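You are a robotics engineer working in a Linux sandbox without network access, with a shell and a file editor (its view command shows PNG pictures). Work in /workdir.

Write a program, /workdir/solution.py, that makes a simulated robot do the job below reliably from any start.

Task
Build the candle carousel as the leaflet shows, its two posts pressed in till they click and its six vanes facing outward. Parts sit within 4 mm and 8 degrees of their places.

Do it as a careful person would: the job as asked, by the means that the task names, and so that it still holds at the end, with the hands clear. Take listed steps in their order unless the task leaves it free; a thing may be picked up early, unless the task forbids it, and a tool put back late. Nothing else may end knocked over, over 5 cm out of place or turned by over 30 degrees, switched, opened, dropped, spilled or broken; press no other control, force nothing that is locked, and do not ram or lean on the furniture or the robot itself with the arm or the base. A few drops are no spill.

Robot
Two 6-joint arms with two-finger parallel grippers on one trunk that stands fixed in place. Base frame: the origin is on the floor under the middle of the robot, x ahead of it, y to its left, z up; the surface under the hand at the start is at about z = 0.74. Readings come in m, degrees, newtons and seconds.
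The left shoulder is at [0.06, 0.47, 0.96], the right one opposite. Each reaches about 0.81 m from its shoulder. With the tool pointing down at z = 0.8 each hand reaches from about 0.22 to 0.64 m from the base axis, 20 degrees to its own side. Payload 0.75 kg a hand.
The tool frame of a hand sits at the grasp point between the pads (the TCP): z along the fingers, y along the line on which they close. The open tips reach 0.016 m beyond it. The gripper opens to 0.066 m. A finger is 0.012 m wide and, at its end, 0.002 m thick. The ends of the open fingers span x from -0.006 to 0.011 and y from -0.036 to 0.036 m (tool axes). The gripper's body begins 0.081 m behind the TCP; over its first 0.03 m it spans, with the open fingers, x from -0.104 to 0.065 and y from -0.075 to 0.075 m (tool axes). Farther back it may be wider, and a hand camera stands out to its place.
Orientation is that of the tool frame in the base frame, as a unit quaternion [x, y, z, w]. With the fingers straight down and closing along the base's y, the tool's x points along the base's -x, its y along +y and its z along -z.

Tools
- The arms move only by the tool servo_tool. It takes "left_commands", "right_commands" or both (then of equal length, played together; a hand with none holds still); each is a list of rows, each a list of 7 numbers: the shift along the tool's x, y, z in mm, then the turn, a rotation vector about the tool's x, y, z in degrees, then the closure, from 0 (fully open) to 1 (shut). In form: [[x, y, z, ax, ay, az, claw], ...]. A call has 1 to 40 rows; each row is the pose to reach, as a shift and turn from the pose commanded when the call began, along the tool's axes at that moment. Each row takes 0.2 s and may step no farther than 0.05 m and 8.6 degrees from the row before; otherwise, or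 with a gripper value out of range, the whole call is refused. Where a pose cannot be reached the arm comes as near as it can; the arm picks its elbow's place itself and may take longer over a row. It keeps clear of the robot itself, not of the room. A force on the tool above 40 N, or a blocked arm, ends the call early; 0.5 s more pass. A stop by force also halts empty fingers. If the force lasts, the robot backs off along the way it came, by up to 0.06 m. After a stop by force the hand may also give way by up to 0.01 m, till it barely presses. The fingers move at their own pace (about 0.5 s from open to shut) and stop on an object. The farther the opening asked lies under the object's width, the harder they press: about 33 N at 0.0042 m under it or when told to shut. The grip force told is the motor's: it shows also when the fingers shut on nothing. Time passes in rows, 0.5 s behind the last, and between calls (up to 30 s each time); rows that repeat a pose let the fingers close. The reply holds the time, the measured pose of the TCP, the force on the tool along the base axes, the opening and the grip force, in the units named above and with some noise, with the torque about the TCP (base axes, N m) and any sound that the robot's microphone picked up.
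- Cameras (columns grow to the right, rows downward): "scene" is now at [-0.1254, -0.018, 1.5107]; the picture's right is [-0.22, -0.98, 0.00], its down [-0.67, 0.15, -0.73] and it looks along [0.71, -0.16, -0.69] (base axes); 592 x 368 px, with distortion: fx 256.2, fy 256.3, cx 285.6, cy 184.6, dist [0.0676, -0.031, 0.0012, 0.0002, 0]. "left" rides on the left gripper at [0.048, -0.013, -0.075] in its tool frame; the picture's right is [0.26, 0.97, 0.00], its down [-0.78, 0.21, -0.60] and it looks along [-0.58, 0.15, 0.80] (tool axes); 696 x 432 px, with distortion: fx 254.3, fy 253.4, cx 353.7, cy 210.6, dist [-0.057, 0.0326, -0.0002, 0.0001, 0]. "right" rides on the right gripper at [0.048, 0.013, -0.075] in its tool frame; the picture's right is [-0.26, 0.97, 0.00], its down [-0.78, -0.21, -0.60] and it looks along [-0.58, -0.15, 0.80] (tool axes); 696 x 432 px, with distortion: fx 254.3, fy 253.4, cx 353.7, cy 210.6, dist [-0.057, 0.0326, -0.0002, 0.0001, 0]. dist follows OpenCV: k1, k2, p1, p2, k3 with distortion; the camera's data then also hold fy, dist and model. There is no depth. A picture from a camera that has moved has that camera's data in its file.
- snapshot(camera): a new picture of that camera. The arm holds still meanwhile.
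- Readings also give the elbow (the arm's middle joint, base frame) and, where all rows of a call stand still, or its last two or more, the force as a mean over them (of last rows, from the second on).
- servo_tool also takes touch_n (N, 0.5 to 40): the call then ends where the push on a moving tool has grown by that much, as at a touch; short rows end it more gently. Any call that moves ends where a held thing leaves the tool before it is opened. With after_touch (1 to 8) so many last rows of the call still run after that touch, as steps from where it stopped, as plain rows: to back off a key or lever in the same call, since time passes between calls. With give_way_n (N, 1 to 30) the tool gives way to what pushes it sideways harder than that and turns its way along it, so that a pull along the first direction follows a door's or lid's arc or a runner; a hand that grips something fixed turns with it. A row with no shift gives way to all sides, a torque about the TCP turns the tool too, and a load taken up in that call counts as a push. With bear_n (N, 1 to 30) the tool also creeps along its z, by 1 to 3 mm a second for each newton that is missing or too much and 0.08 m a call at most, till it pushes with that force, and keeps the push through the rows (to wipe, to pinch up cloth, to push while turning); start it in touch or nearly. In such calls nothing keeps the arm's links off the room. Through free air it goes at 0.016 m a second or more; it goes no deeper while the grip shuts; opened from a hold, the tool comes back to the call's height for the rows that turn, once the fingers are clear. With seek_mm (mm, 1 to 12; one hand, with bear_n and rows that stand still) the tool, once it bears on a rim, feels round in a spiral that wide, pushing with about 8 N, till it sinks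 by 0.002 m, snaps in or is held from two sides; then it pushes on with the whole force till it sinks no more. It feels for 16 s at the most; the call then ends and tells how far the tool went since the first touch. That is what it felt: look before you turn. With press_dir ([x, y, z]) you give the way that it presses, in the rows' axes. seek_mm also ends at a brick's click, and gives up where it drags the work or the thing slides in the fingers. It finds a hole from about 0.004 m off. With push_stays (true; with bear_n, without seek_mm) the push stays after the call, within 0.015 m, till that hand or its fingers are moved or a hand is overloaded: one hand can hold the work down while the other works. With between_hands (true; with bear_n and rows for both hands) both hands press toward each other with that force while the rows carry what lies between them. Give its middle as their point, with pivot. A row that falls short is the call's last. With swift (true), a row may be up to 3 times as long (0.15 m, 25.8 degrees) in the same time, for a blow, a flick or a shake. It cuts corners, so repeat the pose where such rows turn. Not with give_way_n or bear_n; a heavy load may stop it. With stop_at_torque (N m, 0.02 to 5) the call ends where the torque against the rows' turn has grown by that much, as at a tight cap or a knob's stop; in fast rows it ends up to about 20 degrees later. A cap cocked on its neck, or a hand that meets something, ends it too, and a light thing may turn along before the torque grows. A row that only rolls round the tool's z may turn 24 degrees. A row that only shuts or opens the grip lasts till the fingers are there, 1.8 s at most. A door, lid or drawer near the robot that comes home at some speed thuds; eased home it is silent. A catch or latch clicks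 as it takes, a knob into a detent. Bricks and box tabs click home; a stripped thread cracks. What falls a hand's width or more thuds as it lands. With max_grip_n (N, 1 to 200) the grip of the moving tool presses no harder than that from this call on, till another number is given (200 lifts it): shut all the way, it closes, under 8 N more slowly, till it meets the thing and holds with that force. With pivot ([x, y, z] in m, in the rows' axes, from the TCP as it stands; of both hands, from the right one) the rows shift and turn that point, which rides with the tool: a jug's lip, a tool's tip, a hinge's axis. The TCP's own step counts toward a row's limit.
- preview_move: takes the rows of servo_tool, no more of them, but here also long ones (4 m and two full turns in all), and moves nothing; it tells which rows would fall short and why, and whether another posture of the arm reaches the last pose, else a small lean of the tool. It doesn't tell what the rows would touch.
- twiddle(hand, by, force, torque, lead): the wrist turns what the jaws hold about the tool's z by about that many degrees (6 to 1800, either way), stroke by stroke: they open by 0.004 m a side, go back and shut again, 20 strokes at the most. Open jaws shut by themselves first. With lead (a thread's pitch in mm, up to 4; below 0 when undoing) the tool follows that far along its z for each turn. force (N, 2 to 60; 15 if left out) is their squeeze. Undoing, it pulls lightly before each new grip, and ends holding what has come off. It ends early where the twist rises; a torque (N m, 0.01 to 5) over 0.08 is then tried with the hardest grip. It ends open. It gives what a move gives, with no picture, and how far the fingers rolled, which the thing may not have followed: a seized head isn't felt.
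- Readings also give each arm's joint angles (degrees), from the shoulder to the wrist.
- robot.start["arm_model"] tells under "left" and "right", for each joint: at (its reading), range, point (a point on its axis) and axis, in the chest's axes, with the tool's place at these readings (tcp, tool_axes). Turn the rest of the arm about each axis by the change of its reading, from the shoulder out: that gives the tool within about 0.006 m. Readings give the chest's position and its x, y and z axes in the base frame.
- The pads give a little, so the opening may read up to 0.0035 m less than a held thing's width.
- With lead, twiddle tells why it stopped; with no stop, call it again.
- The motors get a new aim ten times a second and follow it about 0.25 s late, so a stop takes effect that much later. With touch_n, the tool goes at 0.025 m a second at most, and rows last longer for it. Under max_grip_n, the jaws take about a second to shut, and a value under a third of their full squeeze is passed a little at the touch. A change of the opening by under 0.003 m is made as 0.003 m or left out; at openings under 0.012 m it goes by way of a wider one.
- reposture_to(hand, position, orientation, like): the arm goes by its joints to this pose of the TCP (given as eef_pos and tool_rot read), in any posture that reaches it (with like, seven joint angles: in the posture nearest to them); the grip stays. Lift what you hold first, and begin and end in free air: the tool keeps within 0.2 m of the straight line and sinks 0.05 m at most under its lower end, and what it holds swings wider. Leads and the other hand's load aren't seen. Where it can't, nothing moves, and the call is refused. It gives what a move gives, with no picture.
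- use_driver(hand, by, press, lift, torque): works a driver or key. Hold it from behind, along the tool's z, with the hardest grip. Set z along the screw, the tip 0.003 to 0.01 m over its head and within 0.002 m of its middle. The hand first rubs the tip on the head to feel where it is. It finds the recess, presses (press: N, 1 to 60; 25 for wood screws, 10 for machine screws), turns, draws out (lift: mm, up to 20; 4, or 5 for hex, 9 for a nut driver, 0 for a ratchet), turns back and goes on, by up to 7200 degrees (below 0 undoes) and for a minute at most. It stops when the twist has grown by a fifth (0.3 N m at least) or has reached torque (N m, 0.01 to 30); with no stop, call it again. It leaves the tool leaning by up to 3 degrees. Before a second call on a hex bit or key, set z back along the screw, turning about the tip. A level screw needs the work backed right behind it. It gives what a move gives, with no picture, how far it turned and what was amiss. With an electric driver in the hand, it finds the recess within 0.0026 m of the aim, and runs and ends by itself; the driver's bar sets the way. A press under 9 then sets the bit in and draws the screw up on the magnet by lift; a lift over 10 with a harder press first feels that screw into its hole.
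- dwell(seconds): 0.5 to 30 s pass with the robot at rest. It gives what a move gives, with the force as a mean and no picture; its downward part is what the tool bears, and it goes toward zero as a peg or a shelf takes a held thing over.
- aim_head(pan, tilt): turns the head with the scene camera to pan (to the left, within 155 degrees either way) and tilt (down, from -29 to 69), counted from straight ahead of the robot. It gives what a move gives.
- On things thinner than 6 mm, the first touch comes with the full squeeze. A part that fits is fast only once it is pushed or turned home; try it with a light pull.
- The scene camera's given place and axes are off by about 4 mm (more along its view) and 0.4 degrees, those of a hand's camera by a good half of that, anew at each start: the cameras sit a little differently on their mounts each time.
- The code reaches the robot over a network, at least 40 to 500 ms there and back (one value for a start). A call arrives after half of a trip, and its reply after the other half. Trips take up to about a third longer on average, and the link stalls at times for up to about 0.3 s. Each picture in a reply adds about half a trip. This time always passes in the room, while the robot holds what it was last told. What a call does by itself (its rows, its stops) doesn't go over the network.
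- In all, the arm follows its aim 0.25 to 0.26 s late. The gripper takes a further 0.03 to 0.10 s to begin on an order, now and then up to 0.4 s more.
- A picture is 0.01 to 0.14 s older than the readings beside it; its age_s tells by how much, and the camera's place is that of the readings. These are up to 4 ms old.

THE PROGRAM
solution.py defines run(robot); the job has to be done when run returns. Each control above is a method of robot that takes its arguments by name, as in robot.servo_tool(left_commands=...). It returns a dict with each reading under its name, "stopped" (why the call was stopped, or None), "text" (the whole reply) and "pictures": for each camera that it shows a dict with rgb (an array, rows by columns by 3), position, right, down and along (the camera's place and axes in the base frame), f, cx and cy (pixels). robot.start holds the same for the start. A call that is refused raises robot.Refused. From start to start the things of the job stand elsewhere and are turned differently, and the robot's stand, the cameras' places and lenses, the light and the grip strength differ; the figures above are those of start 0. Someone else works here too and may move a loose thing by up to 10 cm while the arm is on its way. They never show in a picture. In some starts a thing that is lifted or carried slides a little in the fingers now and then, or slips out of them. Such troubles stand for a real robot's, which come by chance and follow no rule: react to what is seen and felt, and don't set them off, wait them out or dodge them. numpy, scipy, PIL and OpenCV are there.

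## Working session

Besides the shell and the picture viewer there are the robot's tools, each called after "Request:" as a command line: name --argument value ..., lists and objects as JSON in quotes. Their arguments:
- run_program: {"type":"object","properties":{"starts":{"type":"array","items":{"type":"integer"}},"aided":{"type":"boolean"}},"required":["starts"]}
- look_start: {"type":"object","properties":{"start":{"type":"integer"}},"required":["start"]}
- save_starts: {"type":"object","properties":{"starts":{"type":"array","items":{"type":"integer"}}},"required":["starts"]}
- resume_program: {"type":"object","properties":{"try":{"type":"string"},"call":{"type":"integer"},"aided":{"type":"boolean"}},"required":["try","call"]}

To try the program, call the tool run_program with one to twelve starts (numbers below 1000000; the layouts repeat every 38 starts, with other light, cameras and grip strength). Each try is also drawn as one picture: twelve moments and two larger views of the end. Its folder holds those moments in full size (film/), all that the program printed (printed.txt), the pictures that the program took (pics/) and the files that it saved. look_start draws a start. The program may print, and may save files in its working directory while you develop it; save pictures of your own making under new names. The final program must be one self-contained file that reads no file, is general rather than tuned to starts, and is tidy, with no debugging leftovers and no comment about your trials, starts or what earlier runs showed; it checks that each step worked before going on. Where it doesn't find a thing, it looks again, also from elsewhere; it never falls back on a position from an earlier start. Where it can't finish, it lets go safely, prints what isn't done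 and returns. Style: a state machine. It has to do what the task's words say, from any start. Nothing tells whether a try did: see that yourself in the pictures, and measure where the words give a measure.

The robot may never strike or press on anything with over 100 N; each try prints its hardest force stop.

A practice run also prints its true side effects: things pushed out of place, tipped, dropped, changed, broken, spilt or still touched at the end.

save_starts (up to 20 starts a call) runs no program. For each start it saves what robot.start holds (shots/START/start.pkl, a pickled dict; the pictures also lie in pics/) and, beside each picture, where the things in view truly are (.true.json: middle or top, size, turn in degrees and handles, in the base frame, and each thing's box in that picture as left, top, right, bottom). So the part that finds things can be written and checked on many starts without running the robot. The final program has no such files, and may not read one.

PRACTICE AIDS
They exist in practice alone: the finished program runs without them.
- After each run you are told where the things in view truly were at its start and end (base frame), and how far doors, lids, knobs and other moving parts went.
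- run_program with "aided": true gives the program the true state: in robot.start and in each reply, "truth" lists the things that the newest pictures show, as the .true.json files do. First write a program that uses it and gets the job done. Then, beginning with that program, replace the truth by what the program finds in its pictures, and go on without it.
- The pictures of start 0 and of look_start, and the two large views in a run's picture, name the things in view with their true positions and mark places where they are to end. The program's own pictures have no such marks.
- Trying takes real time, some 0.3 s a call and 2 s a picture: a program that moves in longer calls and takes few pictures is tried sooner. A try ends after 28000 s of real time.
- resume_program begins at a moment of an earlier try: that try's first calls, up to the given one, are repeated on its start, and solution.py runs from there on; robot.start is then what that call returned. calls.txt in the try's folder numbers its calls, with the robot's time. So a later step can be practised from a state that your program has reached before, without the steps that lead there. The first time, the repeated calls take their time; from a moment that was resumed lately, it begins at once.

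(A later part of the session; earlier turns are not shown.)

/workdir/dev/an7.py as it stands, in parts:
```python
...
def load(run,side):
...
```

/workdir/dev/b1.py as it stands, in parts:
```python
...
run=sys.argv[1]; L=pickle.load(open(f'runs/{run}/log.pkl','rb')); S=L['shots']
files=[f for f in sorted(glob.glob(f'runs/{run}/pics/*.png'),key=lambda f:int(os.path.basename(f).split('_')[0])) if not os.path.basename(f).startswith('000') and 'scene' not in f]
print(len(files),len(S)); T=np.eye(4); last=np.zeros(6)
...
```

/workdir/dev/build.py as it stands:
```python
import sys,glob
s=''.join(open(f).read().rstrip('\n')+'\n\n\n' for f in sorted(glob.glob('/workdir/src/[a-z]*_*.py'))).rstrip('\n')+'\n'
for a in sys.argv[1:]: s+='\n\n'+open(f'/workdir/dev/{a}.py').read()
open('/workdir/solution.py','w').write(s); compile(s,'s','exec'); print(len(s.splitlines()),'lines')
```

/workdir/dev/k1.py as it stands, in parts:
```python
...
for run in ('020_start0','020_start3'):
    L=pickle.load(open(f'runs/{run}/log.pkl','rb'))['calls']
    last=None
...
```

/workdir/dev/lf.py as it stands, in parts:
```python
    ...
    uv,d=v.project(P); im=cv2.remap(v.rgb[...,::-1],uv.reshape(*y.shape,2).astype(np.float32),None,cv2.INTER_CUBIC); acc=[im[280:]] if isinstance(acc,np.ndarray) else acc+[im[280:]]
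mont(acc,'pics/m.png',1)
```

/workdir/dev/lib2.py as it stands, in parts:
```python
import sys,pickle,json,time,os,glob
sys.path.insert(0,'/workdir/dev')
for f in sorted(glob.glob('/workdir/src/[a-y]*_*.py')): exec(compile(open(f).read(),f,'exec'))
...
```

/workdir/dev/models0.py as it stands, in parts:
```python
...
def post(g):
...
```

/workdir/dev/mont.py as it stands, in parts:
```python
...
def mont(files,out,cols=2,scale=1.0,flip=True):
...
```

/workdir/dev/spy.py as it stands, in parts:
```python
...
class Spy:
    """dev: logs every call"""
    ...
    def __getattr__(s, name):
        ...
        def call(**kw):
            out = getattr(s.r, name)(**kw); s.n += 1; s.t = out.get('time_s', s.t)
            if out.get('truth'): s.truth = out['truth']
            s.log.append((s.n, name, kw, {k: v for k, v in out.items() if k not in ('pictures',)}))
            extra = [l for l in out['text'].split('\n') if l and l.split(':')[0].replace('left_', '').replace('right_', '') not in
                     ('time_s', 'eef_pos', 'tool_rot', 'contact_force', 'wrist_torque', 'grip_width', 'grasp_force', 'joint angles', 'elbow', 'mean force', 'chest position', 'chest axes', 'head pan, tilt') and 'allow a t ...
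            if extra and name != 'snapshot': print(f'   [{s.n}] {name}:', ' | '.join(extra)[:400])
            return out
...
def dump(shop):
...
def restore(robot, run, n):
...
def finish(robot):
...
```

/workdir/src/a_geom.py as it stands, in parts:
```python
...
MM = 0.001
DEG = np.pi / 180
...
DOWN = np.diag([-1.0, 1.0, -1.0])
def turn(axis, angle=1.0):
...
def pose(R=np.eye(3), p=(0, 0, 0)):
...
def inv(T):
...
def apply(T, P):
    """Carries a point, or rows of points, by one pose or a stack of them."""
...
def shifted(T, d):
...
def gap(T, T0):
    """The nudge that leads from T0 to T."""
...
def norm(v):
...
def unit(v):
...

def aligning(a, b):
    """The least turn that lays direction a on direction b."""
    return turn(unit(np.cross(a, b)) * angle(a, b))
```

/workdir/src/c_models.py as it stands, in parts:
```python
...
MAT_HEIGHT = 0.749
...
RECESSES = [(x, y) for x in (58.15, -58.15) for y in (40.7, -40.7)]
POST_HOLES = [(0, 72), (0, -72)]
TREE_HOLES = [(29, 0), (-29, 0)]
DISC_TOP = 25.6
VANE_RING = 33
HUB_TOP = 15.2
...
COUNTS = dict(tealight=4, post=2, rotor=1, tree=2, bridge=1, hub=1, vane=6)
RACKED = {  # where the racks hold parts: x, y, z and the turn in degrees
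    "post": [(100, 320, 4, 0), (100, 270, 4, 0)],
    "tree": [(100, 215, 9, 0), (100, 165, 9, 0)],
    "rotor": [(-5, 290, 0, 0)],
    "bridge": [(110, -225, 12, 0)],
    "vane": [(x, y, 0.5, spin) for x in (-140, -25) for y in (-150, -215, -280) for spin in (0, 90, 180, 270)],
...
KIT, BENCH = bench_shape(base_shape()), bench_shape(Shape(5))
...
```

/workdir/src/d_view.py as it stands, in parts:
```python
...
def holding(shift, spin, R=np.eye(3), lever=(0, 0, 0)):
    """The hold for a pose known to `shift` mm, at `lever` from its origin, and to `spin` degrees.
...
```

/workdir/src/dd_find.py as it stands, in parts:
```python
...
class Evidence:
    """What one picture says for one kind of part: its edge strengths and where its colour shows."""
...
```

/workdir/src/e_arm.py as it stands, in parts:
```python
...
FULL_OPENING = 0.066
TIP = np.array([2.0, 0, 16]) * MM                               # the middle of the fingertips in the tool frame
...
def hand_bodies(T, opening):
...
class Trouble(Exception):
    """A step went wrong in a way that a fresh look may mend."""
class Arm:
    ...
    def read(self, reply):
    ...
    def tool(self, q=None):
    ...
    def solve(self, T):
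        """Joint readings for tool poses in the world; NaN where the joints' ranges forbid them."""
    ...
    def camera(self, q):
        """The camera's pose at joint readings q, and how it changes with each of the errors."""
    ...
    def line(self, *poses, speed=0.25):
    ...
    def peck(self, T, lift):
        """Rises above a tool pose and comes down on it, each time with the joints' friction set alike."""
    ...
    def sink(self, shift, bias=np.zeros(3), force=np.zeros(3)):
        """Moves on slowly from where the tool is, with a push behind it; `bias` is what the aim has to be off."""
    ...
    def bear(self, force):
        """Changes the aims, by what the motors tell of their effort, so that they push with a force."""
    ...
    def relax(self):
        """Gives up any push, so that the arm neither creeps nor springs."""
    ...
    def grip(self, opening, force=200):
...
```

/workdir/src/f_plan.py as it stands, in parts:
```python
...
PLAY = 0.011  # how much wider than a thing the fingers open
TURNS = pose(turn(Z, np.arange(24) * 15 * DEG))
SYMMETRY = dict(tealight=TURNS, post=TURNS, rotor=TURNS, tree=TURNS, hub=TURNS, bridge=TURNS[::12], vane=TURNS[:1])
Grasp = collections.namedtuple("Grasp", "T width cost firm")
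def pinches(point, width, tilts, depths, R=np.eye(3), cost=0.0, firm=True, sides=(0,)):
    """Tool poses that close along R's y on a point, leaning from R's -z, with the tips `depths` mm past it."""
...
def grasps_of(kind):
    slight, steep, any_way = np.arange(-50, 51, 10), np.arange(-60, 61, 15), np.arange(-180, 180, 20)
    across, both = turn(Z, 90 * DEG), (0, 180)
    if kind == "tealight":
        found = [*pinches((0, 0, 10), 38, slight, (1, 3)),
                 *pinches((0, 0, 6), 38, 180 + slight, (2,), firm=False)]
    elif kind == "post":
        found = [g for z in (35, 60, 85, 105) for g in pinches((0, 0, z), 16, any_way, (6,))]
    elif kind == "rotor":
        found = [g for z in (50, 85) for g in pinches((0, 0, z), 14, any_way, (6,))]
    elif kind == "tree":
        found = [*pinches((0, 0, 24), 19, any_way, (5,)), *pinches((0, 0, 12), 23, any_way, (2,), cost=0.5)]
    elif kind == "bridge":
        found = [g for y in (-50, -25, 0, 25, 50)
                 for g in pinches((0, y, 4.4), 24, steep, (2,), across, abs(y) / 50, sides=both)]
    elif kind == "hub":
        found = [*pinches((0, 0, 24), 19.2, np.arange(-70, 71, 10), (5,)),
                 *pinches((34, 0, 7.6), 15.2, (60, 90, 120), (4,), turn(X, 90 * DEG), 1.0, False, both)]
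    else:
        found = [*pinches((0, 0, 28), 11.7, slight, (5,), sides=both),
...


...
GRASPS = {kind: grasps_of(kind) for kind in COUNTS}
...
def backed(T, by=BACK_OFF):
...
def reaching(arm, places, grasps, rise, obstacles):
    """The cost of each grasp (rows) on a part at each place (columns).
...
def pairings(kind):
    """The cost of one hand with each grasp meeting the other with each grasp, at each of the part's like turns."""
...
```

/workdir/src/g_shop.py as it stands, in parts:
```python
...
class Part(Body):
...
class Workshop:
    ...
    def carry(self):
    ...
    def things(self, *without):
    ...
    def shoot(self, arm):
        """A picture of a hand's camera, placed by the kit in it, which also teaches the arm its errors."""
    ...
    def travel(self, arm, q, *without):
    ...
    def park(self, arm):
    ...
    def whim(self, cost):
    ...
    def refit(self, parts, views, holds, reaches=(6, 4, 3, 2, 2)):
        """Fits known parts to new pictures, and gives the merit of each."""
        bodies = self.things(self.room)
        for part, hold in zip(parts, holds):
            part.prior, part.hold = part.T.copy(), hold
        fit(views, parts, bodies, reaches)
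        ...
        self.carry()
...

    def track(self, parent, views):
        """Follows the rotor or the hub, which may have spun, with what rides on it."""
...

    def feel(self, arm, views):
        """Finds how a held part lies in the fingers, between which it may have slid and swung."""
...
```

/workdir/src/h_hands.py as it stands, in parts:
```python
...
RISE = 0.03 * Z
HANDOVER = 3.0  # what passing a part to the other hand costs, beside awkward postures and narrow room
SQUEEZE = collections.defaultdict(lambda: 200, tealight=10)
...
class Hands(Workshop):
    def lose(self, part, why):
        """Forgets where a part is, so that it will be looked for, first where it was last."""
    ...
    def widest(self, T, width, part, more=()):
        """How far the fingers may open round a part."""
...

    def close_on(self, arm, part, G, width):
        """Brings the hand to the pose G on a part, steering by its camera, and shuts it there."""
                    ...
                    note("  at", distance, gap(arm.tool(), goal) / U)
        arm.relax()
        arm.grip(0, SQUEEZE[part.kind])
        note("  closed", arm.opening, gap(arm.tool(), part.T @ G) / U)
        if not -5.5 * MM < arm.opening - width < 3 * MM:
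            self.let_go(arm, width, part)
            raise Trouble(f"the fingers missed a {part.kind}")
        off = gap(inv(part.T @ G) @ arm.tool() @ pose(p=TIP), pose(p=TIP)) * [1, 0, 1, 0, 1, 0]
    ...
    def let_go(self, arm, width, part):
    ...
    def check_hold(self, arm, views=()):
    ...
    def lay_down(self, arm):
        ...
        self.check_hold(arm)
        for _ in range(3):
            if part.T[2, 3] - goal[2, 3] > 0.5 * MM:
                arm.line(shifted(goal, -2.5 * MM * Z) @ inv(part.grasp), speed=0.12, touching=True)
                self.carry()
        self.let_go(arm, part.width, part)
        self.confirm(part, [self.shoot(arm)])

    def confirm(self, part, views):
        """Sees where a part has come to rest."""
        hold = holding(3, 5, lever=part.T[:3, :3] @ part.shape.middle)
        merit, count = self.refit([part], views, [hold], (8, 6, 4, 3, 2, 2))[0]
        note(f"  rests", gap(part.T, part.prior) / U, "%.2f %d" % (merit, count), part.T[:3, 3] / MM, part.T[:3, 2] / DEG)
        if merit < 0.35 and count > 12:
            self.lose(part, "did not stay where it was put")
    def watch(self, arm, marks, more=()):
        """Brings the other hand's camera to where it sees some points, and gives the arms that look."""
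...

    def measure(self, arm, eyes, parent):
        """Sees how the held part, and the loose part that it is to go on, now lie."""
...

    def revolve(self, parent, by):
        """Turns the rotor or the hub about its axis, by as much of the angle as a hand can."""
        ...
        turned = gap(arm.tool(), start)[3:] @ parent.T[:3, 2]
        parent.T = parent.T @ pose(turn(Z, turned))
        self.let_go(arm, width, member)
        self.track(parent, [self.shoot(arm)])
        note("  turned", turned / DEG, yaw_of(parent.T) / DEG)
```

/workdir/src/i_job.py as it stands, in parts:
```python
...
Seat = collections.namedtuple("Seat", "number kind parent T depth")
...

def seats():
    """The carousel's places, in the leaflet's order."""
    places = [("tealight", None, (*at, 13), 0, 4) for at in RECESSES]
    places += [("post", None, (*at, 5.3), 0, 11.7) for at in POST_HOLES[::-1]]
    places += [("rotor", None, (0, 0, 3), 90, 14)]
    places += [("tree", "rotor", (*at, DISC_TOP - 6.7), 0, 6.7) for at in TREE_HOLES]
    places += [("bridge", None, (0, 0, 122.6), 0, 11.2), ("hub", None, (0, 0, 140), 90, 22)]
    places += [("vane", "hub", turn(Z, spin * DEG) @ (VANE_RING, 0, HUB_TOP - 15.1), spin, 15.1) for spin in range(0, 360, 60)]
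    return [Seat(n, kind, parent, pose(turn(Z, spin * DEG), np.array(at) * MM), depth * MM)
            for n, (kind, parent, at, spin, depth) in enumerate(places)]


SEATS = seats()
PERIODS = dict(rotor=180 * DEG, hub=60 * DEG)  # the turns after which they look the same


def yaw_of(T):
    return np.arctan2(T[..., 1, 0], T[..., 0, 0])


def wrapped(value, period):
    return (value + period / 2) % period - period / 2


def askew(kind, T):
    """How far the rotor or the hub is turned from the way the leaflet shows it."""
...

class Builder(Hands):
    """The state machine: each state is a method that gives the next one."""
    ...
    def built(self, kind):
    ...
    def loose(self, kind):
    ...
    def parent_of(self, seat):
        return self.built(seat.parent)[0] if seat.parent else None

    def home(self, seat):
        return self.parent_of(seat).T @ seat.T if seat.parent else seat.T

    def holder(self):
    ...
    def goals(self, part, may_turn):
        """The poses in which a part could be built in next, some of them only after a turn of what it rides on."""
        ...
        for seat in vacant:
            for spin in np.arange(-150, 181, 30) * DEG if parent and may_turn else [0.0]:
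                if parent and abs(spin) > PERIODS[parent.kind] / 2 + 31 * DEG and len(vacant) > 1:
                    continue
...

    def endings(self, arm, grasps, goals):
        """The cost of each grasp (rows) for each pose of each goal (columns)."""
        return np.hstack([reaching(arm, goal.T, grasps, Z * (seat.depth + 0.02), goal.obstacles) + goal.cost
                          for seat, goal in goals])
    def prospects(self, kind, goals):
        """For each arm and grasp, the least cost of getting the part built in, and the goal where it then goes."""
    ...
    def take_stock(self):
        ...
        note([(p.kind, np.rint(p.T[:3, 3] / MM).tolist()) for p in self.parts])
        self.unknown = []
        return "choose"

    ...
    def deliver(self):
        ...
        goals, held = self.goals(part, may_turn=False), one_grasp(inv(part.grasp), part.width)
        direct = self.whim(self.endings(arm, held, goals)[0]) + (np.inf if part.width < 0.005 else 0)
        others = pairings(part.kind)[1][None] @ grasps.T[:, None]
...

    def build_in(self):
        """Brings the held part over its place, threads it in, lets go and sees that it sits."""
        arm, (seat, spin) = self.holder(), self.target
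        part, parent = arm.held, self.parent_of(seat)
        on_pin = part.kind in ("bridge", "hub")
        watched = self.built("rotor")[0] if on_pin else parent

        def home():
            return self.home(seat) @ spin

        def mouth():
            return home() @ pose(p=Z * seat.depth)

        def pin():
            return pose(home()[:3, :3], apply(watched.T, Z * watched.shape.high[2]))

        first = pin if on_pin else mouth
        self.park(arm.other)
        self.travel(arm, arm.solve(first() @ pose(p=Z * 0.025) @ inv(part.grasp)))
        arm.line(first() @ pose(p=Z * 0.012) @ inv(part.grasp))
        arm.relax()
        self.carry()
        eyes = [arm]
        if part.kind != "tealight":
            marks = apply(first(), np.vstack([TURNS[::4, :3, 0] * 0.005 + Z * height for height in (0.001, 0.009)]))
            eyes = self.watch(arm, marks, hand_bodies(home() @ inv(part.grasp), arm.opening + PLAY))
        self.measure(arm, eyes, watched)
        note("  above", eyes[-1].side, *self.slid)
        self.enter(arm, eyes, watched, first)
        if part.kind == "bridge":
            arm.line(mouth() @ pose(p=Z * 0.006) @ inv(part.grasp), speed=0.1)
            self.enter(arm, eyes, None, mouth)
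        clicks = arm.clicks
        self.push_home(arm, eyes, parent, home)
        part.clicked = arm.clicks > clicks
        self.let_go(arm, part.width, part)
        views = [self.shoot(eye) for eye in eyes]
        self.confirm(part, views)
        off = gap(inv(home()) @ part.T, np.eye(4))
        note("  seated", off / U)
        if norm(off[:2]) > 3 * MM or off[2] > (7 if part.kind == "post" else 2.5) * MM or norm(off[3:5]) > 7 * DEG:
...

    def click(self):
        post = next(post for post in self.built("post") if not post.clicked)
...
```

```bash
cd /workdir; python - <<'E'
def sub(f,a,b):
    s=open(f).read(); assert s.count(a)==1,(f,a,s.count(a)); open(f,'w').write(s.replace(a,b))
def between(f,a,b,new):
    s=open(f).read(); i=s.index(a); j=s.index(b,i) if b else len(s); open(f,'w').write(s[:i]+new+s[j:])
g='src/g_shop.py'
between(g,'    def track(self','    def feel(self','''    def survey(self, views, watched=()):
        """Follows the base, which may have slid, and some built parts, which may have leaned or spun."""
        self.base.T = pose(turn(Z, yaw_of(self.base.T)), self.base.T[:3, 3] * [1, 1, 0])
        self.refit([self.base], views, [holding((1.5, 1.5, 0.3), (0.1, 0.1, 1.2))], (8, 6, 4, 3, 2, 2))
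        for part in watched:
            shift = (1.5, 1.5, 1) if part.kind == "hub" else (0.5, 0.5, 1)
            self.refit([part], views, [holding(shift, (2.5, 2.5, 0.01), part.T[:3, :3])], (8, 6, 4, 3))
            if part.kind in PERIODS:
                self.find_spin(part, views)

    def find_spin(self, parent, views):
        """Sees how the rotor or the hub is turned, by its holes and by what rides on it."""
        spins = np.arange(-180, 180, 2)
        score = -0.0004 * np.abs(spins) - 0.04 * np.minimum(np.abs(spins) / 10, 1)
        T = parent.T @ pose(turn(Z, spins * DEG))
        riders = self.riders(parent)
        for view in views:
            score = score + Evidence(view, parent.kind, (), 1).marks(T) / len(views)
            evidence = Evidence(view, riders[0].kind, (), 3) if riders else None
            for rider in riders:
                score = score + evidence.score(T @ rider.local)[:, 0] / len(views)
        parent.T = T[np.argmax(score)]
        self.refit([parent], views, [holding(0.7, (1, 1, 3), parent.T[:3, :3])], (4, 3, 2, 2))

''')
sub(g,'''        for part, hold in zip(parts, holds):
            part.prior, part.hold = part.T.copy(), hold''','''        for part, hold in zip(parts, holds):
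            part.prior, part.hold = part.T.copy(), hold''')
sub(g,'''        bodies = self.things(self.room)
        for part, hold in zip(parts, holds):''','''        poses = [part.T for part in parts]
        for part, T in zip(parts, poses):
            part.local = inv(part.parent.T) @ T if part.parent else None
        bodies = self.things(self.room)
        for part, hold in zip(parts, holds):''')
sub(g,'''        poses = [part.T for part in parts]
        for part, T in zip(parts, poses):
            part.local = inv(part.parent.T) @ T if part.parent else None
        bodies = self.things(self.room)''','''        bodies = [self.kit, self.deck, self.base, *self.parts]''')
sub('src/a_geom.py','def aligning(a, b):','''def yaw_of(T):
    return np.arctan2(T[..., 1, 0], T[..., 0, 0])


def wrapped(value, period):
    return (value + period / 2) % period - period / 2


def aligning(a, b):''')
sub('src/c_models.py','RACKED = {','PERIODS = dict(rotor=180 * DEG, hub=60 * DEG)  # the parts that spin, and the turns after which they look the same\nRACKED = {')
h='src/h_hands.py'
between(h,'    def close_on(self','        note("  closed"','''    def sight(self, arm, part):
        """Sees where the part that a hand is heading for lies now."""
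        view = self.shoot(arm)
        if part.seat:
            self.survey([view], [part.parent] if part.parent.kind in PERIODS else ())
        self.carry()
        hold = holding(2.5, 4, lever=part.T[:3, :3] @ part.shape.middle)
        merit, count = self.refit([part], [view], [hold], (8, 6, 4, 3, 2, 2))[0]
        note(f"  sees {part.kind}", gap(part.T, part.prior) / U, "%.2f %d" % (merit, count))
        if merit < 0.35 and count > 12 and part is not arm.other.held:
            self.lose(part, "is not where it was")

    def approach(self, arm, part, G, within):
        """Brings the hand to the pose G on a part, steering by its camera."""
        self.travel(arm, arm.solve(backed(part.T @ G)))
        self.sight(arm, part)
        for attempt in range(4):
            for _ in range(3):
                arm.line(backed(part.T @ G, 0.012), speed=0.2)
                note("  at 12", gap(inv(part.T @ G) @ arm.tool(), pose(p=-0.012 * Z))[:3] / MM)
                if norm((inv(part.T @ G) @ arm.tool())[:2, 3]) < 3.5 * MM:
                    break
                arm.line(backed(part.T @ G, 0.028))
            arm.line(part.T @ G, speed=0.2)
            arm.relax()
            self.sight(arm, part)
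            off = (inv(part.T @ G) @ arm.tool())[:3, 3]
            note("  at 0", off / MM)
            if np.all(np.abs(off) < np.array(within) * MM * (1 + attempt / 4)):
                return
            arm.line(backed(part.T @ G, 0.028))
        raise Trouble(f"the {arm.side} hand does not get to a {part.kind}")

    def close_on(self, arm, part, G, width):
        """Takes a part with the grasp G, and gives its pose in the tool frame."""
        arm.grip(self.widest(part.T @ G, width, part, arm.other.bodies()))
        self.approach(arm, part, G, (2.2, 1.6 if part.seat else 2.2, 2.2))
        arm.grip(0, SQUEEZE[part.kind])
''')
between(h,'''        for _ in range(3):
            if part.T[2, 3] - goal''','        self.let_go(arm, part.width, part)\n        self.confirm(part, [self.shoot(arm)])','''        arm.line(shifted(goal, 6 * MM * Z) @ inv(part.grasp), speed=0.15)
        for _ in range(3):
            self.carry()
            if part.T[2, 3] - goal[2, 3] > 0.5 * MM:
                arm.sink(-Z * (part.T[2, 3] - goal[2, 3] + 2.5 * MM))
''')
between(h,'    def measure(self','    def revolve(self','''    def measure(self, arm, eyes, watched):
        """Sees how the held part, and what it is to go on, now lie."""
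        views = [self.shoot(eye) for eye in eyes[::-1]]
        self.survey(views, watched)
        before = arm.held.grasp
        merit = self.feel(arm, views)
        if merit < 0.35 or arm.opening < arm.held.width - 6 * MM:
            self.lose(arm.held, "slipped from the fingers")
        self.slid = (gap(arm.held.grasp, before) / U).round(1), round(merit, 2), (gap(self.base.T, np.eye(4)) / U)[[0, 1, 5]].round(1), *(
            np.r_[part.T[:2, 2], yaw_of(part.T)].round(3) / DEG for part in watched)

    def enter(self, arm, eyes, watched, mouth):
        """Pecks till the held part has gone in; `mouth` gives its pose where it just begins to.

        Gives what the aim has to be off for the hand to come down right.
        """
        part, bias, height = arm.held, np.zeros(3), 3.5 * MM

        def off(look):
            if look:
                self.measure(arm, eyes, watched)
            self.carry()
            return part.T[:3, 3] - mouth()[:3, 3]

        for attempt in range(16):
            up = mouth()[:3, 2]
            arm.peck(shifted(mouth(), bias + up * height) @ inv(part.grasp), up * (6.5 * MM + (height < 0) * 3 * MM))
            miss = off(False)
            miss = off(height < 0 or miss @ up < 1.2 * MM)
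            level, aside = miss @ up, miss - up * (miss @ up)
            note("  peck", attempt, round(height / MM, 1), miss / MM, "bias", bias / MM, *self.slid)
            if height > 0:
                bias = bias - 0.7 * aside - up * (0.6 * (level - height) if level > 1.2 * MM else -2 * MM)
            else:
                bias = bias - 0.4 * aside - up * (level > 1.5 * MM) * 1 * MM
            bias = np.clip(bias, -5 * MM, 5 * MM)
            for _ in range(2):
                if -2.5 * MM < level < -0.8 * MM:
                    arm.sink(-4 * MM * up - 0.5 * aside, bias, -1.5 * up)
                    miss = off(True)
                    level, aside = miss @ up, miss - up * (miss @ up)
                    note("    coax", miss / MM, *self.slid)
            if level <= -2.5 * MM:
                return bias
            if attempt > 0 or (norm(aside) < 1 * MM and level > 1.2 * MM):
                height = -3.5 * MM
        raise Trouble(f"a {part.kind} does not find its way in")

    def push_home(self, arm, eyes, watched, home, bias, within):
        """Slides the held part down till it is home or goes no farther."""
        part, last = arm.held, np.inf
        for force in (0, 1, 3, 5):
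            self.carry()
            up, miss = home()[:3, 2], part.T[:3, 3] - home()[:3, 3]
            if miss @ up < within or (force > 3 and last - miss @ up < 0.3 * MM):
                break
            last = miss @ up
            arm.sink(-0.5 * miss - up * (0.5 * last + 1.5 * MM), bias, -force * up)
            self.measure(arm, eyes, watched)
            note("  push", (part.T[:3, 3] - home()[:3, 3]) / MM, gap(part.T, home())[3:] / DEG, *self.slid)

    def press(self, post):
        """Presses on the top of a post that stands in its hole, with shut fingers, till it clicks."""
        tilts = np.arange(-40, 41, 8) * DEG
        axes = turn(Y, tilts) @ DOWN
        touching = TIP + np.outer(np.clip(-tilts / (16 * DEG), -1, 1), X * 4 * MM)  # the tips' lowest part
        hover = pose(axes, Z * (post.shape.high[2] + 4 * MM) - (axes @ touching[..., None])[..., 0])
        ways = Grasp(hover, np.zeros(len(hover)), 2 * tilts ** 2, None)
        costs = self.whim(np.array([reaching(arm, post.T @ TURNS, ways, -0.008 * Z, self.things(post))
                                    + ways.cost[:, None] for arm in self.arms]))
        if not np.isfinite(costs.min()):
            raise Trouble("no hand reaches the top of a post")
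        a, i, k = np.unravel_index(np.argmin(costs), costs.shape)
        arm, G = self.arms[a], TURNS[k] @ hover[i]
        note("press", arm.side, costs.min(), G[:3, 2])
        self.park(arm.other)
        arm.grip(0)
        self.approach(arm, post, G, (1.8, 1.4, 2.5))
        before = arm.clicks
        arm.sink(-Z * ((arm.tool() - post.T @ G)[2, 3] + 5 * MM))
        inward = unit((self.base.T - post.T)[:3, 3] * [1, 1, 0])
        for force in (6, 13, 20, 26, 31, 34):
            off = (arm.tool() - post.T @ G)[:3, 3] + 4 * MM * Z
            if arm.clicks == before and norm(off[:2]) < 4 * MM and off[2] > -6 * MM:
                arm.bear(force * (0.04 * inward - Z))
                note("  bear", force, (arm.tool() - post.T @ G)[:3, 3] / MM + 4 * Z, arm.reply[arm.side + "_mean force"])
        post.clicked = arm.clicks > before
        arm.relax()
        arm.line(shifted(arm.tool(), 0.03 * Z))
        arm.grip(FULL_OPENING)
        self.confirm(post, [self.shoot(arm)])

''')
sub(h,'''        hold = holding(3, 5, lever=part.T[:3, :3] @ part.shape.middle)
        merit, count = self.refit([part], views, [hold], (8, 6, 4, 3, 2, 2))[0]
        note(f"  rests", gap(part.T, part.prior) / U, "%.2f %d" % (merit, count), part.T[:3, 3] / MM, part.T[:3, 2] / DEG)''','''        hold = holding(3, 5, lever=part.T[:3, :3] @ part.shape.middle)
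        self.survey(views, watched)
        merit, count = self.refit([part], views, [hold], (8, 6, 4, 3, 2, 2))[0]
        note(f"  rests", gap(part.T, part.prior) / U, "%.2f %d" % (merit, count), part.T[:3, 3] / MM, part.T[:3, 2] / DEG, "base", gap(self.base.T, np.eye(4)) / U)''')
sub(h,'def confirm(self, part, views):','def confirm(self, part, views, watched=()):')
sub(h,'''        parent.T = parent.T @ pose(turn(Z, turned))
        self.let_go(arm, width, member)
        self.track(parent, [self.shoot(arm)])''','''        parent.local = parent.local @ pose(turn(Z, turned))
        self.let_go(arm, width, member)
        self.survey([self.shoot(arm)], [parent])''')
j='src/i_job.py'
between(j,'def seats():','class Builder','''def seats():
    """The carousel's places, in the leaflet's order."""
    places = [("tealight", "base", (*at, 12), 0, 5) for at in RECESSES]
    places += [("post", "base", (*at, 5.3), 0, 11.7) for at in POST_HOLES[::-1]]
    places += [("rotor", "base", (0, 0, 3), 90, 14)]
    places += [("tree", "rotor", (*at, DISC_TOP - 6.7), 0, 6.7) for at in TREE_HOLES]
    places += [("bridge", "base", (0, 0, 122.6), 0, 11.2), ("hub", "base", (0, 0, 140), 90, 22)]
    places += [("vane", "hub", turn(Z, spin * DEG) @ (VANE_RING, 0, HUB_TOP - 15.1), spin, 15.1) for spin in range(0, 360, 60)]
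    return [Seat(n, kind, parent, pose(turn(Z, spin * DEG), np.array(at) * MM), depth * MM)
            for n, (kind, parent, at, spin, depth) in enumerate(places)]


SEATS = seats()


def askew(kind, T):
    """How far the rotor or the hub is turned from the way the leaflet shows it."""
    return wrapped(yaw_of(T) - 90 * DEG, PERIODS[kind])


''')
sub(j,'return self.built(seat.parent)[0] if seat.parent else None','return self.base if seat.parent == "base" else self.built(seat.parent)[0]')
sub(j,'return self.parent_of(seat).T @ seat.T if seat.parent else seat.T','return self.parent_of(seat).T @ seat.T')
sub(j,'''if parent and may_turn else [0.0]:
                if parent and abs(spin)''','''if may_turn and parent.kind in PERIODS else [0.0]:
                if spin and abs(spin)''')
sub(j,'return np.hstack([reaching(arm, goal.T, grasps,','return np.hstack([reaching(arm, shifted(goal.T, short * Z), grasps,')
sub(j,'def endings(self, arm, grasps, goals):','def endings(self, arm, grasps, goals, short=0.0):')
sub(j,'self.endings(arm, held, goals)[0]','self.endings(arm, held, goals, 2 * MM)[0]')
sub(j,'''        self.unknown = []
''','''        self.unknown, self.kit.shape = [], BENCH
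''')
between(j,'    def build_in(self','    def click(self','''    def build_in(self):
        """Brings the held part over its place, threads it in, lets go and sees that it sits."""
        arm, (seat, spin) = self.holder(), self.target
        part, parent = arm.held, self.parent_of(seat)
        watched = [parent] if parent.kind in PERIODS else self.built("rotor")

        def home():
            return self.home(seat) @ spin

        def mouth():
            return home() @ pose(p=Z * seat.depth)

        def pin():
            return pose(home()[:3, :3], apply(watched[0].T, Z * watched[0].shape.high[2]))

        def pegs():
            a, b = (apply(post.T, Z * post.shape.high[2]) for post in self.built("post"))
            return pose(turn(Z, wrapped(np.arctan2(*(a - b)[1::-1]) - yaw_of(home()) - 90 * DEG, np.pi)) @ home()[:3, :3], (a + b) / 2)

        first = pin if part.kind in ("bridge", "hub") else mouth
        self.park(arm.other)
        self.travel(arm, arm.solve(first() @ pose(p=Z * 0.025) @ inv(part.grasp)))
        arm.line(first() @ pose(p=Z * 0.012) @ inv(part.grasp))
        arm.relax()
        self.carry()
        eyes = [arm]
        if part.kind != "tealight":
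            marks = apply(first(), np.vstack([TURNS[::4, :3, 0] * 0.005 + Z * height for height in (0.001, 0.009)]))
            eyes = self.watch(arm, marks, hand_bodies(home() @ inv(part.grasp), arm.opening + PLAY))
        self.measure(arm, eyes, watched)
        note("  above", eyes[-1].side, *self.slid)
        bias = self.enter(arm, eyes, watched, first)
        if part.kind == "bridge":
            watched = self.built("post")
            arm.line(pegs() @ pose(p=Z * 0.008) @ inv(part.grasp), speed=0.1)
            arm.relax()
            self.measure(arm, eyes, watched)
            bias = self.enter(arm, eyes, watched, pegs)
        clicks = arm.clicks
        self.push_home(arm, eyes, watched, home, bias, (3 if part.kind == "post" else 1.2) * MM)
        part.clicked = arm.clicks > clicks
        self.let_go(arm, part.width, part)
        self.confirm(part, [self.shoot(eye) for eye in eyes], watched)
        off = gap(inv(home()) @ part.T, np.eye(4))
        note("  seated", off / U)
        if norm(off[:2]) > 3 * MM or off[2] > (7 if part.kind == "post" else 2.5) * MM or norm(off[3:5]) > 7 * DEG:
            raise Trouble(f"a {part.kind} does not sit in its place")
        part.seat, part.parent, part.local = seat, parent, inv(parent.T) @ part.T
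        self.setbacks = 0
        return "choose"

''')
sub(j,'''            arm.relax()
            if arm.held:
                arm.line(shifted(arm.tool(), 0.02 * Z), speed=0.15)
                self.check_hold(arm)''','''            arm.relax()
            if arm.held:
                arm.line(shifted(arm.tool(), 0.02 * Z), speed=0.15)
                self.check_hold(arm)
            elif np.abs(arm.q - arm.rest).max() > 10 * DEG:
                arm.line(backed(arm.tool()))''')
E
cat > dev/go.py <<'E'
def note(*a):
    with open('notes.txt', 'a') as f: print(*[f'{x:.3f}' if isinstance(x, float) else x for x in a], file=f)
_print = print
def print(*a, **k):
    if not k: note('!!', *a)
    _print(*a, **k)
def checkpoint(shop):
    dump(shop); note(f'== {shop.state} n={shop.robot.n} t={shop.robot.t} cpu={time.process_time():.0f}')
    if STOP(shop): shop.state = None
def run(robot):
    try:
        robot = Spy(robot); shop = restore(robot, *FROM) if FROM else Builder(robot)
        if FROM: PREP(shop)
        shop.run()
    except Exception: traceback.print_exc(file=__import__('sys').stdout)
    finish(robot); note('peak MB', __import__('resource').getrusage(0).ru_maxrss // 1024)
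E
sed -i "s/if extra and name != 'snapshot': print(/if extra and name != 'snapshot': note(/" dev/spy.py
cat > dev/cfg.py <<'E'
FROM = ('020_start3', 456)
STOP = lambda shop: shop.state == 'choose' and shop.built('hub')
def PREP(shop):
    shop.deck, shop.base, shop.kit.shape = shop.base, Part('base', pose(turn(Z, 1 * DEG), (0.001, -0.0005, 0))), BENCH
    for p in shop.parts:
        if p.seat: p.seat, p.parent, p.local = SEATS[p.seat.number], shop.base, inv(shop.base.T) @ p.T
E
python dev/build.py spy go cfg
```

```text
2129 lines
```

Request:
resume_program --try "020_start3" --call 456

```text
start 3: the program ran to its end; ended at 758 s after 70 calls; force stops 3, the hardest at 40 N; side effects: carousel tree is still touched; picture: runs/022_start3/film.png
truly, at the start (base frame, m): red tealight middle [0.326, -0.09, 0.757], turned 85.0 degrees; red tealight middle [0.323, 0.116, 0.757], turned -141.0 degrees; red tealight middle [0.42, 0.106, 0.757], turned -95.0 degrees; red tealight middle [0.321, -0.026, 0.757], turned -140.0 degrees; carousel rotor middle [0.472, 0.234, 0.814], turned -33.0 degrees; little tree middle [0.58, 0.057, 0.784], turned -90.0 degrees; little tree middle [0.58, 0.007, 0.784], turned -90.0 degrees; bridge bar middle [0.59, -0.383, 0.765], turned -90.0 degrees; vane hub middle [0.495, 0.017, 0.768], turned -90.0 degrees; carousel vane middle [0.392, -0.33, 0.761], turned 123.0 degrees; carousel vane middle [0.341, -0.222, 0.761], turned -128.0 degrees; carousel vane middle [0.322, -0.383, 0.764], turned -64.0 degrees; carousel vane middle [0.689, -0.439, 0.761], turned -71.0 degrees; carousel vane middle [0.332, -0.507, 0.755], turned 33.0 degrees; carousel vane middle [0.513, -0.462, 0.761], turned -143.0 degrees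; carousel post middle [0.58, 0.162, 0.817], turned -90.0 degrees
truly, at the end (base frame, m): red tealight middle [0.541, -0.199, 0.77], turned 53.0 degrees; red tealight middle [0.54, -0.118, 0.77], turned -168.0 degrees; red tealight middle [0.424, -0.202, 0.77], turned 101.0 degrees; red tealight middle [0.424, -0.12, 0.77], turned -160.0 degrees; carousel rotor middle [0.483, -0.156, 0.833], turned 33.0 degrees; little tree middle [0.32, -0.105, 0.9], turned -171.0 degrees; bridge bar middle [0.59, -0.383, 0.765], turned -90.0 degrees; vane hub middle [0.495, 0.017, 0.768], turned -90.0 degrees; carousel vane middle [0.392, -0.33, 0.761], turned 123.0 degrees; carousel vane middle [0.341, -0.222, 0.761], turned -128.0 degrees; carousel vane middle [0.323, -0.383, 0.764], turned -64.0 degrees; carousel vane middle [0.689, -0.439, 0.761], turned -71.0 degrees; carousel vane middle [0.331, -0.508, 0.755], turned 31.0 degrees; carousel vane middle [0.513, -0.462, 0.761], turned -143.0 degrees; carousel post middle [0.483, -0.232, 0.819], turned -105.0 degrees; carousel post middle [0.481, -0.088, 0.819], turned -118.0 degrees
deliver: a tree slipped from the fingers
mend: the left arm was stopped: stopped in row 4 (left hand): the force on the tool passed its limit at 40 N (the readings are from after the stop) (hand on the other arm); the commanded pose is now the measured one
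mend: the left arm was stopped: stopped in row 7 (left hand): the force on the tool passed its limit at 40 N (the readings are from after the stop) (hand on the other arm); the commanded pose is now the measured one
mend: the left arm was stopped: stopped in row 7 (left hand): the force on the tool passed its limit at 40 N (the readings are from after the stop) (hand on the other arm); the commanded pose is now the measured one
```

```bash
cd /workdir; cut -c1-190 runs/022_start3/notes.txt | head -70; ls runs/022_start3/pics | tail -12
```

```text
== fetch n=456 t=0 cpu=1
fetch tree left [12.7    inf 12.83   inf] [100.41 164.72   6.58] [ 3.1  -0.83 20.17] [ 0.62 -0.17 -0.77] [ 0.61 -0.17 -0.77]
revolve rotor 60.000 1 right rotor 0.070 [ 0.  0. 79.] [-0.01 -0.04 -1.  ]
  sees rotor [-0.14  0.24  0.18 -0.05 -0.08  0.19] 0.73 168
  at 12 [-0.58  0.56 -0.55]
  sees rotor [-0.1   0.12  0.13  0.05 -0.28 -0.73] 0.74 152
  at 0 [-0.79 -0.96  1.29]
  closed 0.013 [ 0.81 -0.6  -1.55 -0.11  0.26  0.89]
  turned 59.774 -146.994
== fetch n=470 t=670.3 cpu=6
fetch tree left [13.02   inf 13.16   inf] [100.41 164.72   6.58] [ 3.1  -0.83 20.17] [ 0.62 -0.17 -0.77] [ 0.61 -0.17 -0.77]
  sees tree [-0.43  0.12  1.54  0.73  1.   -0.02] 0.72 75
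  at 12 [ 0.45 -0.14 -1.01]
  sees tree [-0.02  0.07  0.55 -0.14 -0.24  0.  ] 0.68 89
  at 0 [-4.15 -1.57 -0.29]
  at 12 [-3.08 -0.89 -2.71]
  sees tree [-0.04  0.05 -0.15  0.14  0.67  0.  ] 0.71 89
  at 0 [-0.97 -0.04 -0.43]
  closed 0.017 [ 0.72 -0.2   2.75 -0.63 -0.58  0.48]
  holds 0.75 0.017 [ 3.59 -0.66 22.97] [ 0.61 -0.16 -0.77]
== deliver n=486 t=694.3 cpu=8
deliver inf 12.611
meet 2.543 [-84.69 240.06 218.15] [-21.94  43.69  90.87 -94.82  96.73 -58.44] [54.22 33.39 69.57 26.06 34.83 85.32]
  holds 0.71 0.017 [ 3.78 -0.86 23.45] [ 0.61 -0.16 -0.78]
  sees tree [-1.92 -0.45 -0.31  1.52 -2.43 -1.91] 0.80 64
  at 12 [ 1.29  0.   -0.72]
  sees tree [-0.38 -0.29  0.42  1.46 -0.93 -0.4 ] 0.75 76
  at 0 [-0.17  0.66 -0.02]
  closed 0.022 [ 0.08  0.45 -0.03 -1.51  0.88  0.36]
  holds 0.65 0.022 [ 0.19  0.33 13.16] [ 0.   -0.01  1.  ]
== deliver n=504 t=725.5 cpu=10
deliver inf 8.290
meet 1.964 [-134.33   34.68  139.95] [ 26.8   25.7  116.61  85.32  63.91 123.99] [-63.82  40.83  64.89   1.    41.3    7.26]
  holds 0.66 0.022 [ 0.19  0.13 13.71] [ 0.01 -0.02  1.  ]
  sees tree [-0.95  0.49 -0.05 -0.85 -0.73 -1.28] 0.65 81
  at 12 [-1.18  0.37 -0.22]
  sees tree [-0.13  0.09 -0.32 -0.9  -0.36 -0.4 ] 0.64 80
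  at 0 [-2.11  1.54 -0.14]
  closed 0.021 [ 1.24 -1.66  1.98  0.75  0.04  0.71]
  holds 0.33 0.010 [-0.13  0.28 11.08] [-0.99 -0.   -0.15]
!! deliver: a tree slipped from the fingers
== mend n=520 t=748.3 cpu=13
   [522] servo_tool: stopped in row 4 (left hand): the force on the tool passed its limit at 40 N (the readings are from after the stop) (hand on the other arm); the commanded pose is now th
!! mend: the left arm was stopped: stopped in row 4 (left hand): the force on the tool passed its limit at 40 N (the readings are from after the stop) (hand on the other arm); the commanded 
== mend n=522 t=752.7 cpu=13
   [524] servo_tool: stopped in row 7 (left hand): the force on the tool passed its limit at 40 N (the readings are from after the stop) (hand on the other arm); the commanded pose is now th
!! mend: the left arm was stopped: stopped in row 7 (left hand): the force on the tool passed its limit at 40 N (the readings are from after the stop) (hand on the other arm); the commanded 
== mend n=524 t=755.6 cpu=13
   [526] servo_tool: stopped in row 7 (left hand): the force on the tool passed its limit at 40 N (the readings are from after the stop) (hand on the other arm); the commanded pose is now th
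!! mend: the left arm was stopped: stopped in row 7 (left hand): the force on the tool passed its limit at 40 N (the readings are from after the stop) (hand on the other arm); the commanded 
== None n=526 t=758.4 cpu=13
peak MB 144
549_right.json
549_right.png
554_right.json
554_right.png
557_left.json
557_left.png
561_left.json
561_left.png
566_right.json
566_right.png
567_left.json
567_left.png
```

```bash
cd /workdir; cat > dev/lp.py <<'E'
"""lp.py RUN N1 N2 ... [-c cols] [-s scale]: the program's pictures at those call numbers, turned upright"""
import sys,glob,os,pickle,cv2,numpy as np
sys.path.insert(0,'/workdir/dev'); from mont import mont
a=sys.argv[1:]; opt=lambda k,d:(lambda i:(float(a[i+1]),a.__delitem__(slice(i,i+2)))[0])(a.index(k)) if k in a else d
cols=int(opt('-c',2)); sc=opt('-s',.9); run=a[0]
ns=[n for n,name,kw,o in pickle.load(open(f'runs/{run}/log.pkl','rb'))['calls'] if name=='snapshot']
files=[f for f in sorted(glob.glob(f'runs/{run}/pics/*.png'),key=lambda f:int(os.path.basename(f).split('_')[0]))][-len(ns):]
if len(a)==1: print([(n,os.path.basename(f).split('_')[1][0]) for n,f in zip(ns,files)]); sys.exit()
ims=[]
for n in map(int,a[1:]):
    k=int(np.argmin(np.abs(np.array(ns)-n))); im=cv2.resize(cv2.imread(files[k])[::-1,::-1],None,fx=sc,fy=sc,interpolation=cv2.INTER_AREA); cv2.putText(im,f'{ns[k]} {os.path.basename(files[k])}',(3,14),0,.5,(255,0,255)); ims.append(im)
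mont(ims,'pics/m.png',cols)
E
python dev/lp.py 022_start3; python dev/lp.py 022_start3 509 513 519 520 -s 0.8
```

```text
[(460, 'r'), (464, 'r'), (470, 'r'), (474, 'l'), (478, 'l'), (483, 'l'), (486, 'l'), (490, 'l'), (493, 'r'), (497, 'r'), (502, 'l'), (503, 'r'), (507, 'r'), (510, 'l'), (514, 'l'), (519, 'r'), (520, 'l')]
```

View /workdir/pics/m.png

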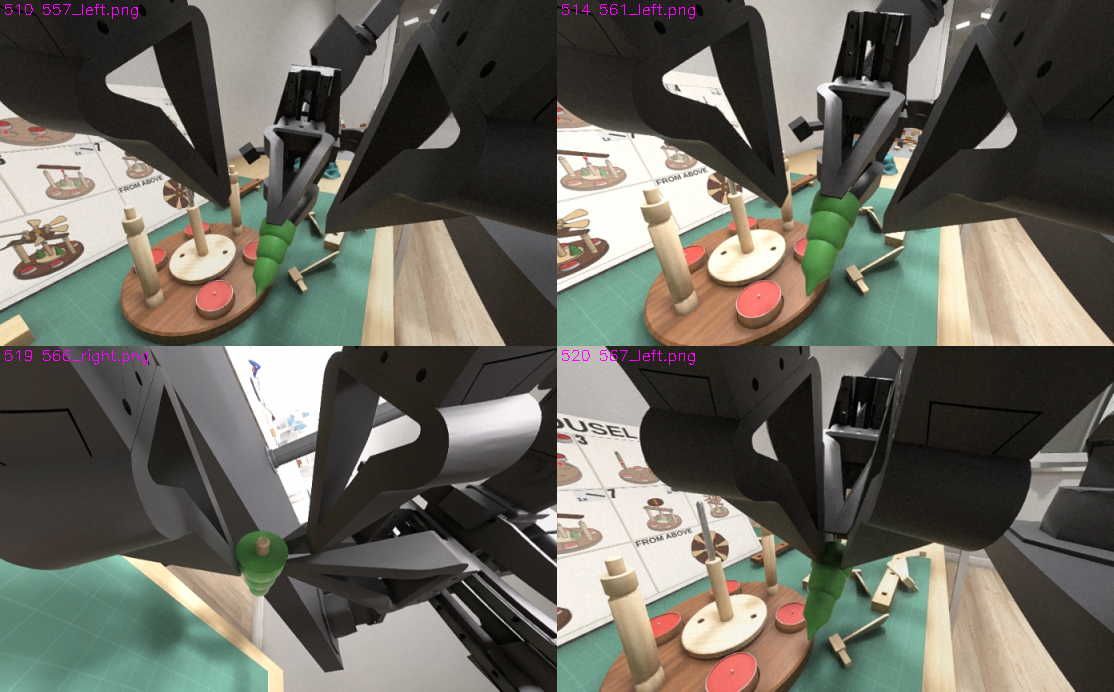

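```bash
cd /workdir; cat dev/c1.py dev/c6.py dev/c7.py; python - <<'E'
import json
print([ (t['name'],t.get('middle'),t.get('size')) for t in (lambda j: j if isinstance(j,list) else j['things'])(json.load(open(__import__('glob').glob('/workdir/shots/3/pics/*scene*.true.json')[0])))][:0])
E
```

```text
__name__='z'; exec(open('dev/z1.py').read())
NAME={'red tealight':'tealight','carousel rotor':'rotor','little tree':'tree','bridge bar':'bridge','vane hub':'hub','carousel vane':'vane','carousel post':'post'}
def truth(st):
    seen={}
    for c in ['scene','left','right']:
        for x in json.load(open(f'shots/{st}/pics/000_{c}.true.json'))['things']: seen[(x['name'],tuple(x['centre']))]=x
    T=list(seen.values()); by=[t for t in T if t['name']=='bridge bar'][0]['centre']; o=np.array([by[0]-.11,by[1]+.225,.749])
    return [dict(kind=NAME[t['name']],c=np.array(t['centre'])-o,tilt=t['tilt'],yaw=t['yaw'],z=np.array(t['foot_top_z'])-.749) for t in T]
STARTS=(0,1,3,9,10,13,14,16,30,32)
def dummy():
    shop=Workshop.__new__(Workshop); shop.arms=[]; shop.kit,shop.room,shop.base=Body(KIT,np.eye(4)),Body(ROOM,np.eye(4)),Body(DECK,pose(p=(-.48,0,-.749))); shop.parts=[]; return shop
exec(open('dev/c1.py').read())
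ims=[]
for st in (0,1):
    V=list(run_views(f'017_start{st}').values()); F=[Part(k,T) for k,T in pickle.load(open(f'dev/found{st}.pkl','rb')) if k=='tealight']
    for p in (F[0],F[3]) if st==0 else (F[1],):
        for i in witnesses(V,p.T[:3,3]+Z*.02,[],5):
            ims.append(overlay(V[i],[p],s=4.6,crop=(V[i].project(apply(p.T,p.shape.middle))[0],32)))
mont(ims,'pics/m.png',5)
exec(open('dev/c1.py').read())
for st in (0,3):
    V=list(run_views(f'019_start{st}').values()); kit=Body(KIT,np.eye(4))
    for x in np.arange(.24,-.25,-.04):
        print('%5d'%(x/MM),' '.join('%d'%sum(norm(V[i].T[:3,3]-[x,y,0])<.45 for i in witnesses(V,np.array([x,y,.02]),[kit],9)) for y in np.arange(.42,-.43,-.04)))
    if 0:
        for v in V: print(v.T[:3,3]/MM,v.T[:3,2],v.info['q']/DEG)
[]
```

```bash
cd /workdir; cat > dev/p1.py <<'E'
exec(open('dev/lib2.py').read())
def note(*a): pass
class Fake:
    start=pickle.load(open('shots/3/start.pkl','rb'))
def staged(by,upto,bx=.48,spin=0):
    """a builder with all seats before `upto` filled and the racked parts at home"""
    s=Builder(Fake()); s.deck.T=inv(pose(p=(bx,by,MAT_HEIGHT))); s.unknown=[]; s.kit.shape=BENCH
    for a in s.arms: a.stand=s.deck.T@a.shoulder; a.q=a.rest
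    for seat in SEATS[:upto]:
        p=Part(seat.kind,s.home(seat)@pose(turn(Z,spin*(seat.kind in PERIODS)))); p.seat,p.parent,p.clicked=seat,s.parent_of(seat),True; p.local=inv(p.parent.T)@p.T; s.parts.append(p)
    for kind in ('post','tree','bridge','rotor'):
        for *at,_ in RACKED[kind][:COUNTS[kind]-len(s.built(kind))]: s.parts.append(Part(kind,pose(p=np.array(at)*MM)))
    if not s.built('hub'): s.parts.append(Part('hub',pose(p=(.015,.175,0))))
    return s
def desc(G): return '%s/%s'%(np.rint(apply(G,TIP)/MM).astype(int),G[:3,2].round(1))
def chain(s,kind,part,verbose=True):
    grasps,spins=GRASPS[kind],SYMMETRY[kind]; goals=s.goals(part,True); later,where=s.prospects(kind,goals); best=(np.inf,)
    for a,arm in enumerate(s.arms):
        c=reaching(arm,part.T@spins,grasps,RISE,s.things(part)); t=c+later[a][:,None]; i,k=np.unravel_index(np.argmin(t),t.shape)
        if t[i,k]<best[0]: best=(t[i,k],a,i,c[i,k])
    if len(best)==1: return 'none'
    tot,a,i,c=best; out='%.1f pick %s %.1f %s'%(tot,'LR'[a],c,desc(grasps.T[i])); pairs=pairings(kind)[0].min(2); spin=goals[where[a,i]][1].spin
    for _ in range(3):
        p=HANDOVER+grasps.cost[i]+pairs[i]+later[1-a]
        if p.min()<=later[a,i]+1e-9: j=np.argmin(p); out+=' >%.1f %s'%(pairs[i,j],desc(grasps.T[j])); a,i=1-a,j
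    return out+' end %.1f spin %d'%(later[a,i],spin/DEG)
if __name__=='__main__':
  for kind,upto in eval(sys.argv[1]):
    for by in (-.158,-.108,-.058,-.008,.042):
        s=staged(by,upto); t=time.time(); print(kind,upto,by,chain(s,kind,s.loose(kind)[-1]),'%.0fs'%(time.time()-t))
E
python - <<'E'
f='/workdir/src/f_plan.py'; s=open(f).read()
s=s.replace('''[*pinches((0, 0, 24), 19, any_way, (5,)), *pinches((0, 0, 12), 23, any_way, (2,), cost=0.5)]''','''[g for z, width, cost in ((13, 22.5, 0.2), (25, 18, 0), (37, 13, 0.2))
                 for g in pinches((0, 0, z), width, np.arange(-170, 180, 10), (5,), cost=cost)]''')
open(f,'w').write(s)
E
OMP_NUM_THREADS=1 python dev/p1.py "[('tree',7),('tree',8),('bridge',9),('hub',10)]"
```

```text
tree 7 -0.158 5.3 pick L 1.0 [-4  0 34]/[-0.8  0.  -0.6] end 4.3 spin 29 18s
tree 7 -0.108 1.9 pick L 0.4 [ 3  0 33]/[ 0.6  0.  -0.8] end 1.5 spin 0 4s
tree 7 -0.058 1.4 pick L 0.6 [ 3  0 21]/[ 0.6  0.  -0.8] end 0.7 spin 0 4s
tree 7 -0.008 1.0 pick L 0.0 [ 1  0 32]/[ 0.2  0.  -1. ] end 1.0 spin 0 3s
tree 7 0.042 0.4 pick L 0.0 [ 1  0 32]/[ 0.2  0.  -1. ] end 0.4 spin 0 4s
tree 8 -0.158 5.3 pick R 2.7 [ 4  0 34]/[ 0.8  0.  -0.6] end 2.6 spin 0 3s
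tree 8 -0.108 5.0 pick L 0.0 [ 2  0 33]/[ 0.5  0.  -0.9] end 5.0 spin -119 2s
tree 8 -0.058 4.5 pick L 0.1 [ 2  0 33]/[ 0.5  0.  -0.9] end 4.4 spin -90 3s
tree 8 -0.008 3.9 pick L 0.0 [ 2  0 32]/[ 0.3  0.  -0.9] end 3.9 spin -59 2s
tree 8 0.042 1.3 pick L 0.0 [ 2  0 32]/[ 0.3  0.  -0.9] end 1.3 spin 0 3s
bridge 9 -0.158 0.3 pick R 0.2 [0 0 2]/[ 0.  0. -1.] end 0.1 spin 0 1s
bridge 9 -0.108 0.3 pick R 0.2 [0 0 2]/[ 0.  0. -1.] end 0.1 spin 0 0s
bridge 9 -0.058 0.5 pick R 0.3 [ 0 -1  2]/[-0.  -0.3 -1. ] end 0.2 spin 0 0s
bridge 9 -0.008 0.9 pick R 0.5 [ 0 -1  3]/[-0.  -0.5 -0.9] end 0.4 spin 0 0s
bridge 9 0.042 1.3 pick R 0.5 [ 0 24  3]/[-0.  -0.5 -0.9] end 0.8 spin 0 0s
hub 10 -0.158 0.5 pick R 0.4 [ 2  0 20]/[ 0.5  0.  -0.9] end 0.1 spin 0 1s
hub 10 -0.108 1.6 pick L 1.1 [ 4  0 21]/[ 0.8  0.  -0.6] end 0.5 spin 0 0s
hub 10 -0.058 1.1 pick L 0.8 [ 3  0 20]/[ 0.6  0.  -0.8] end 0.3 spin 0 0s
hub 10 -0.008 0.7 pick L 0.6 [ 2  0 20]/[ 0.5  0.  -0.9] end 0.2 spin 0 0s
hub 10 0.042 0.3 pick L 0.2 [ 2  0 19]/[ 0.3  0.  -0.9] end 0.1 spin 0 0s
```

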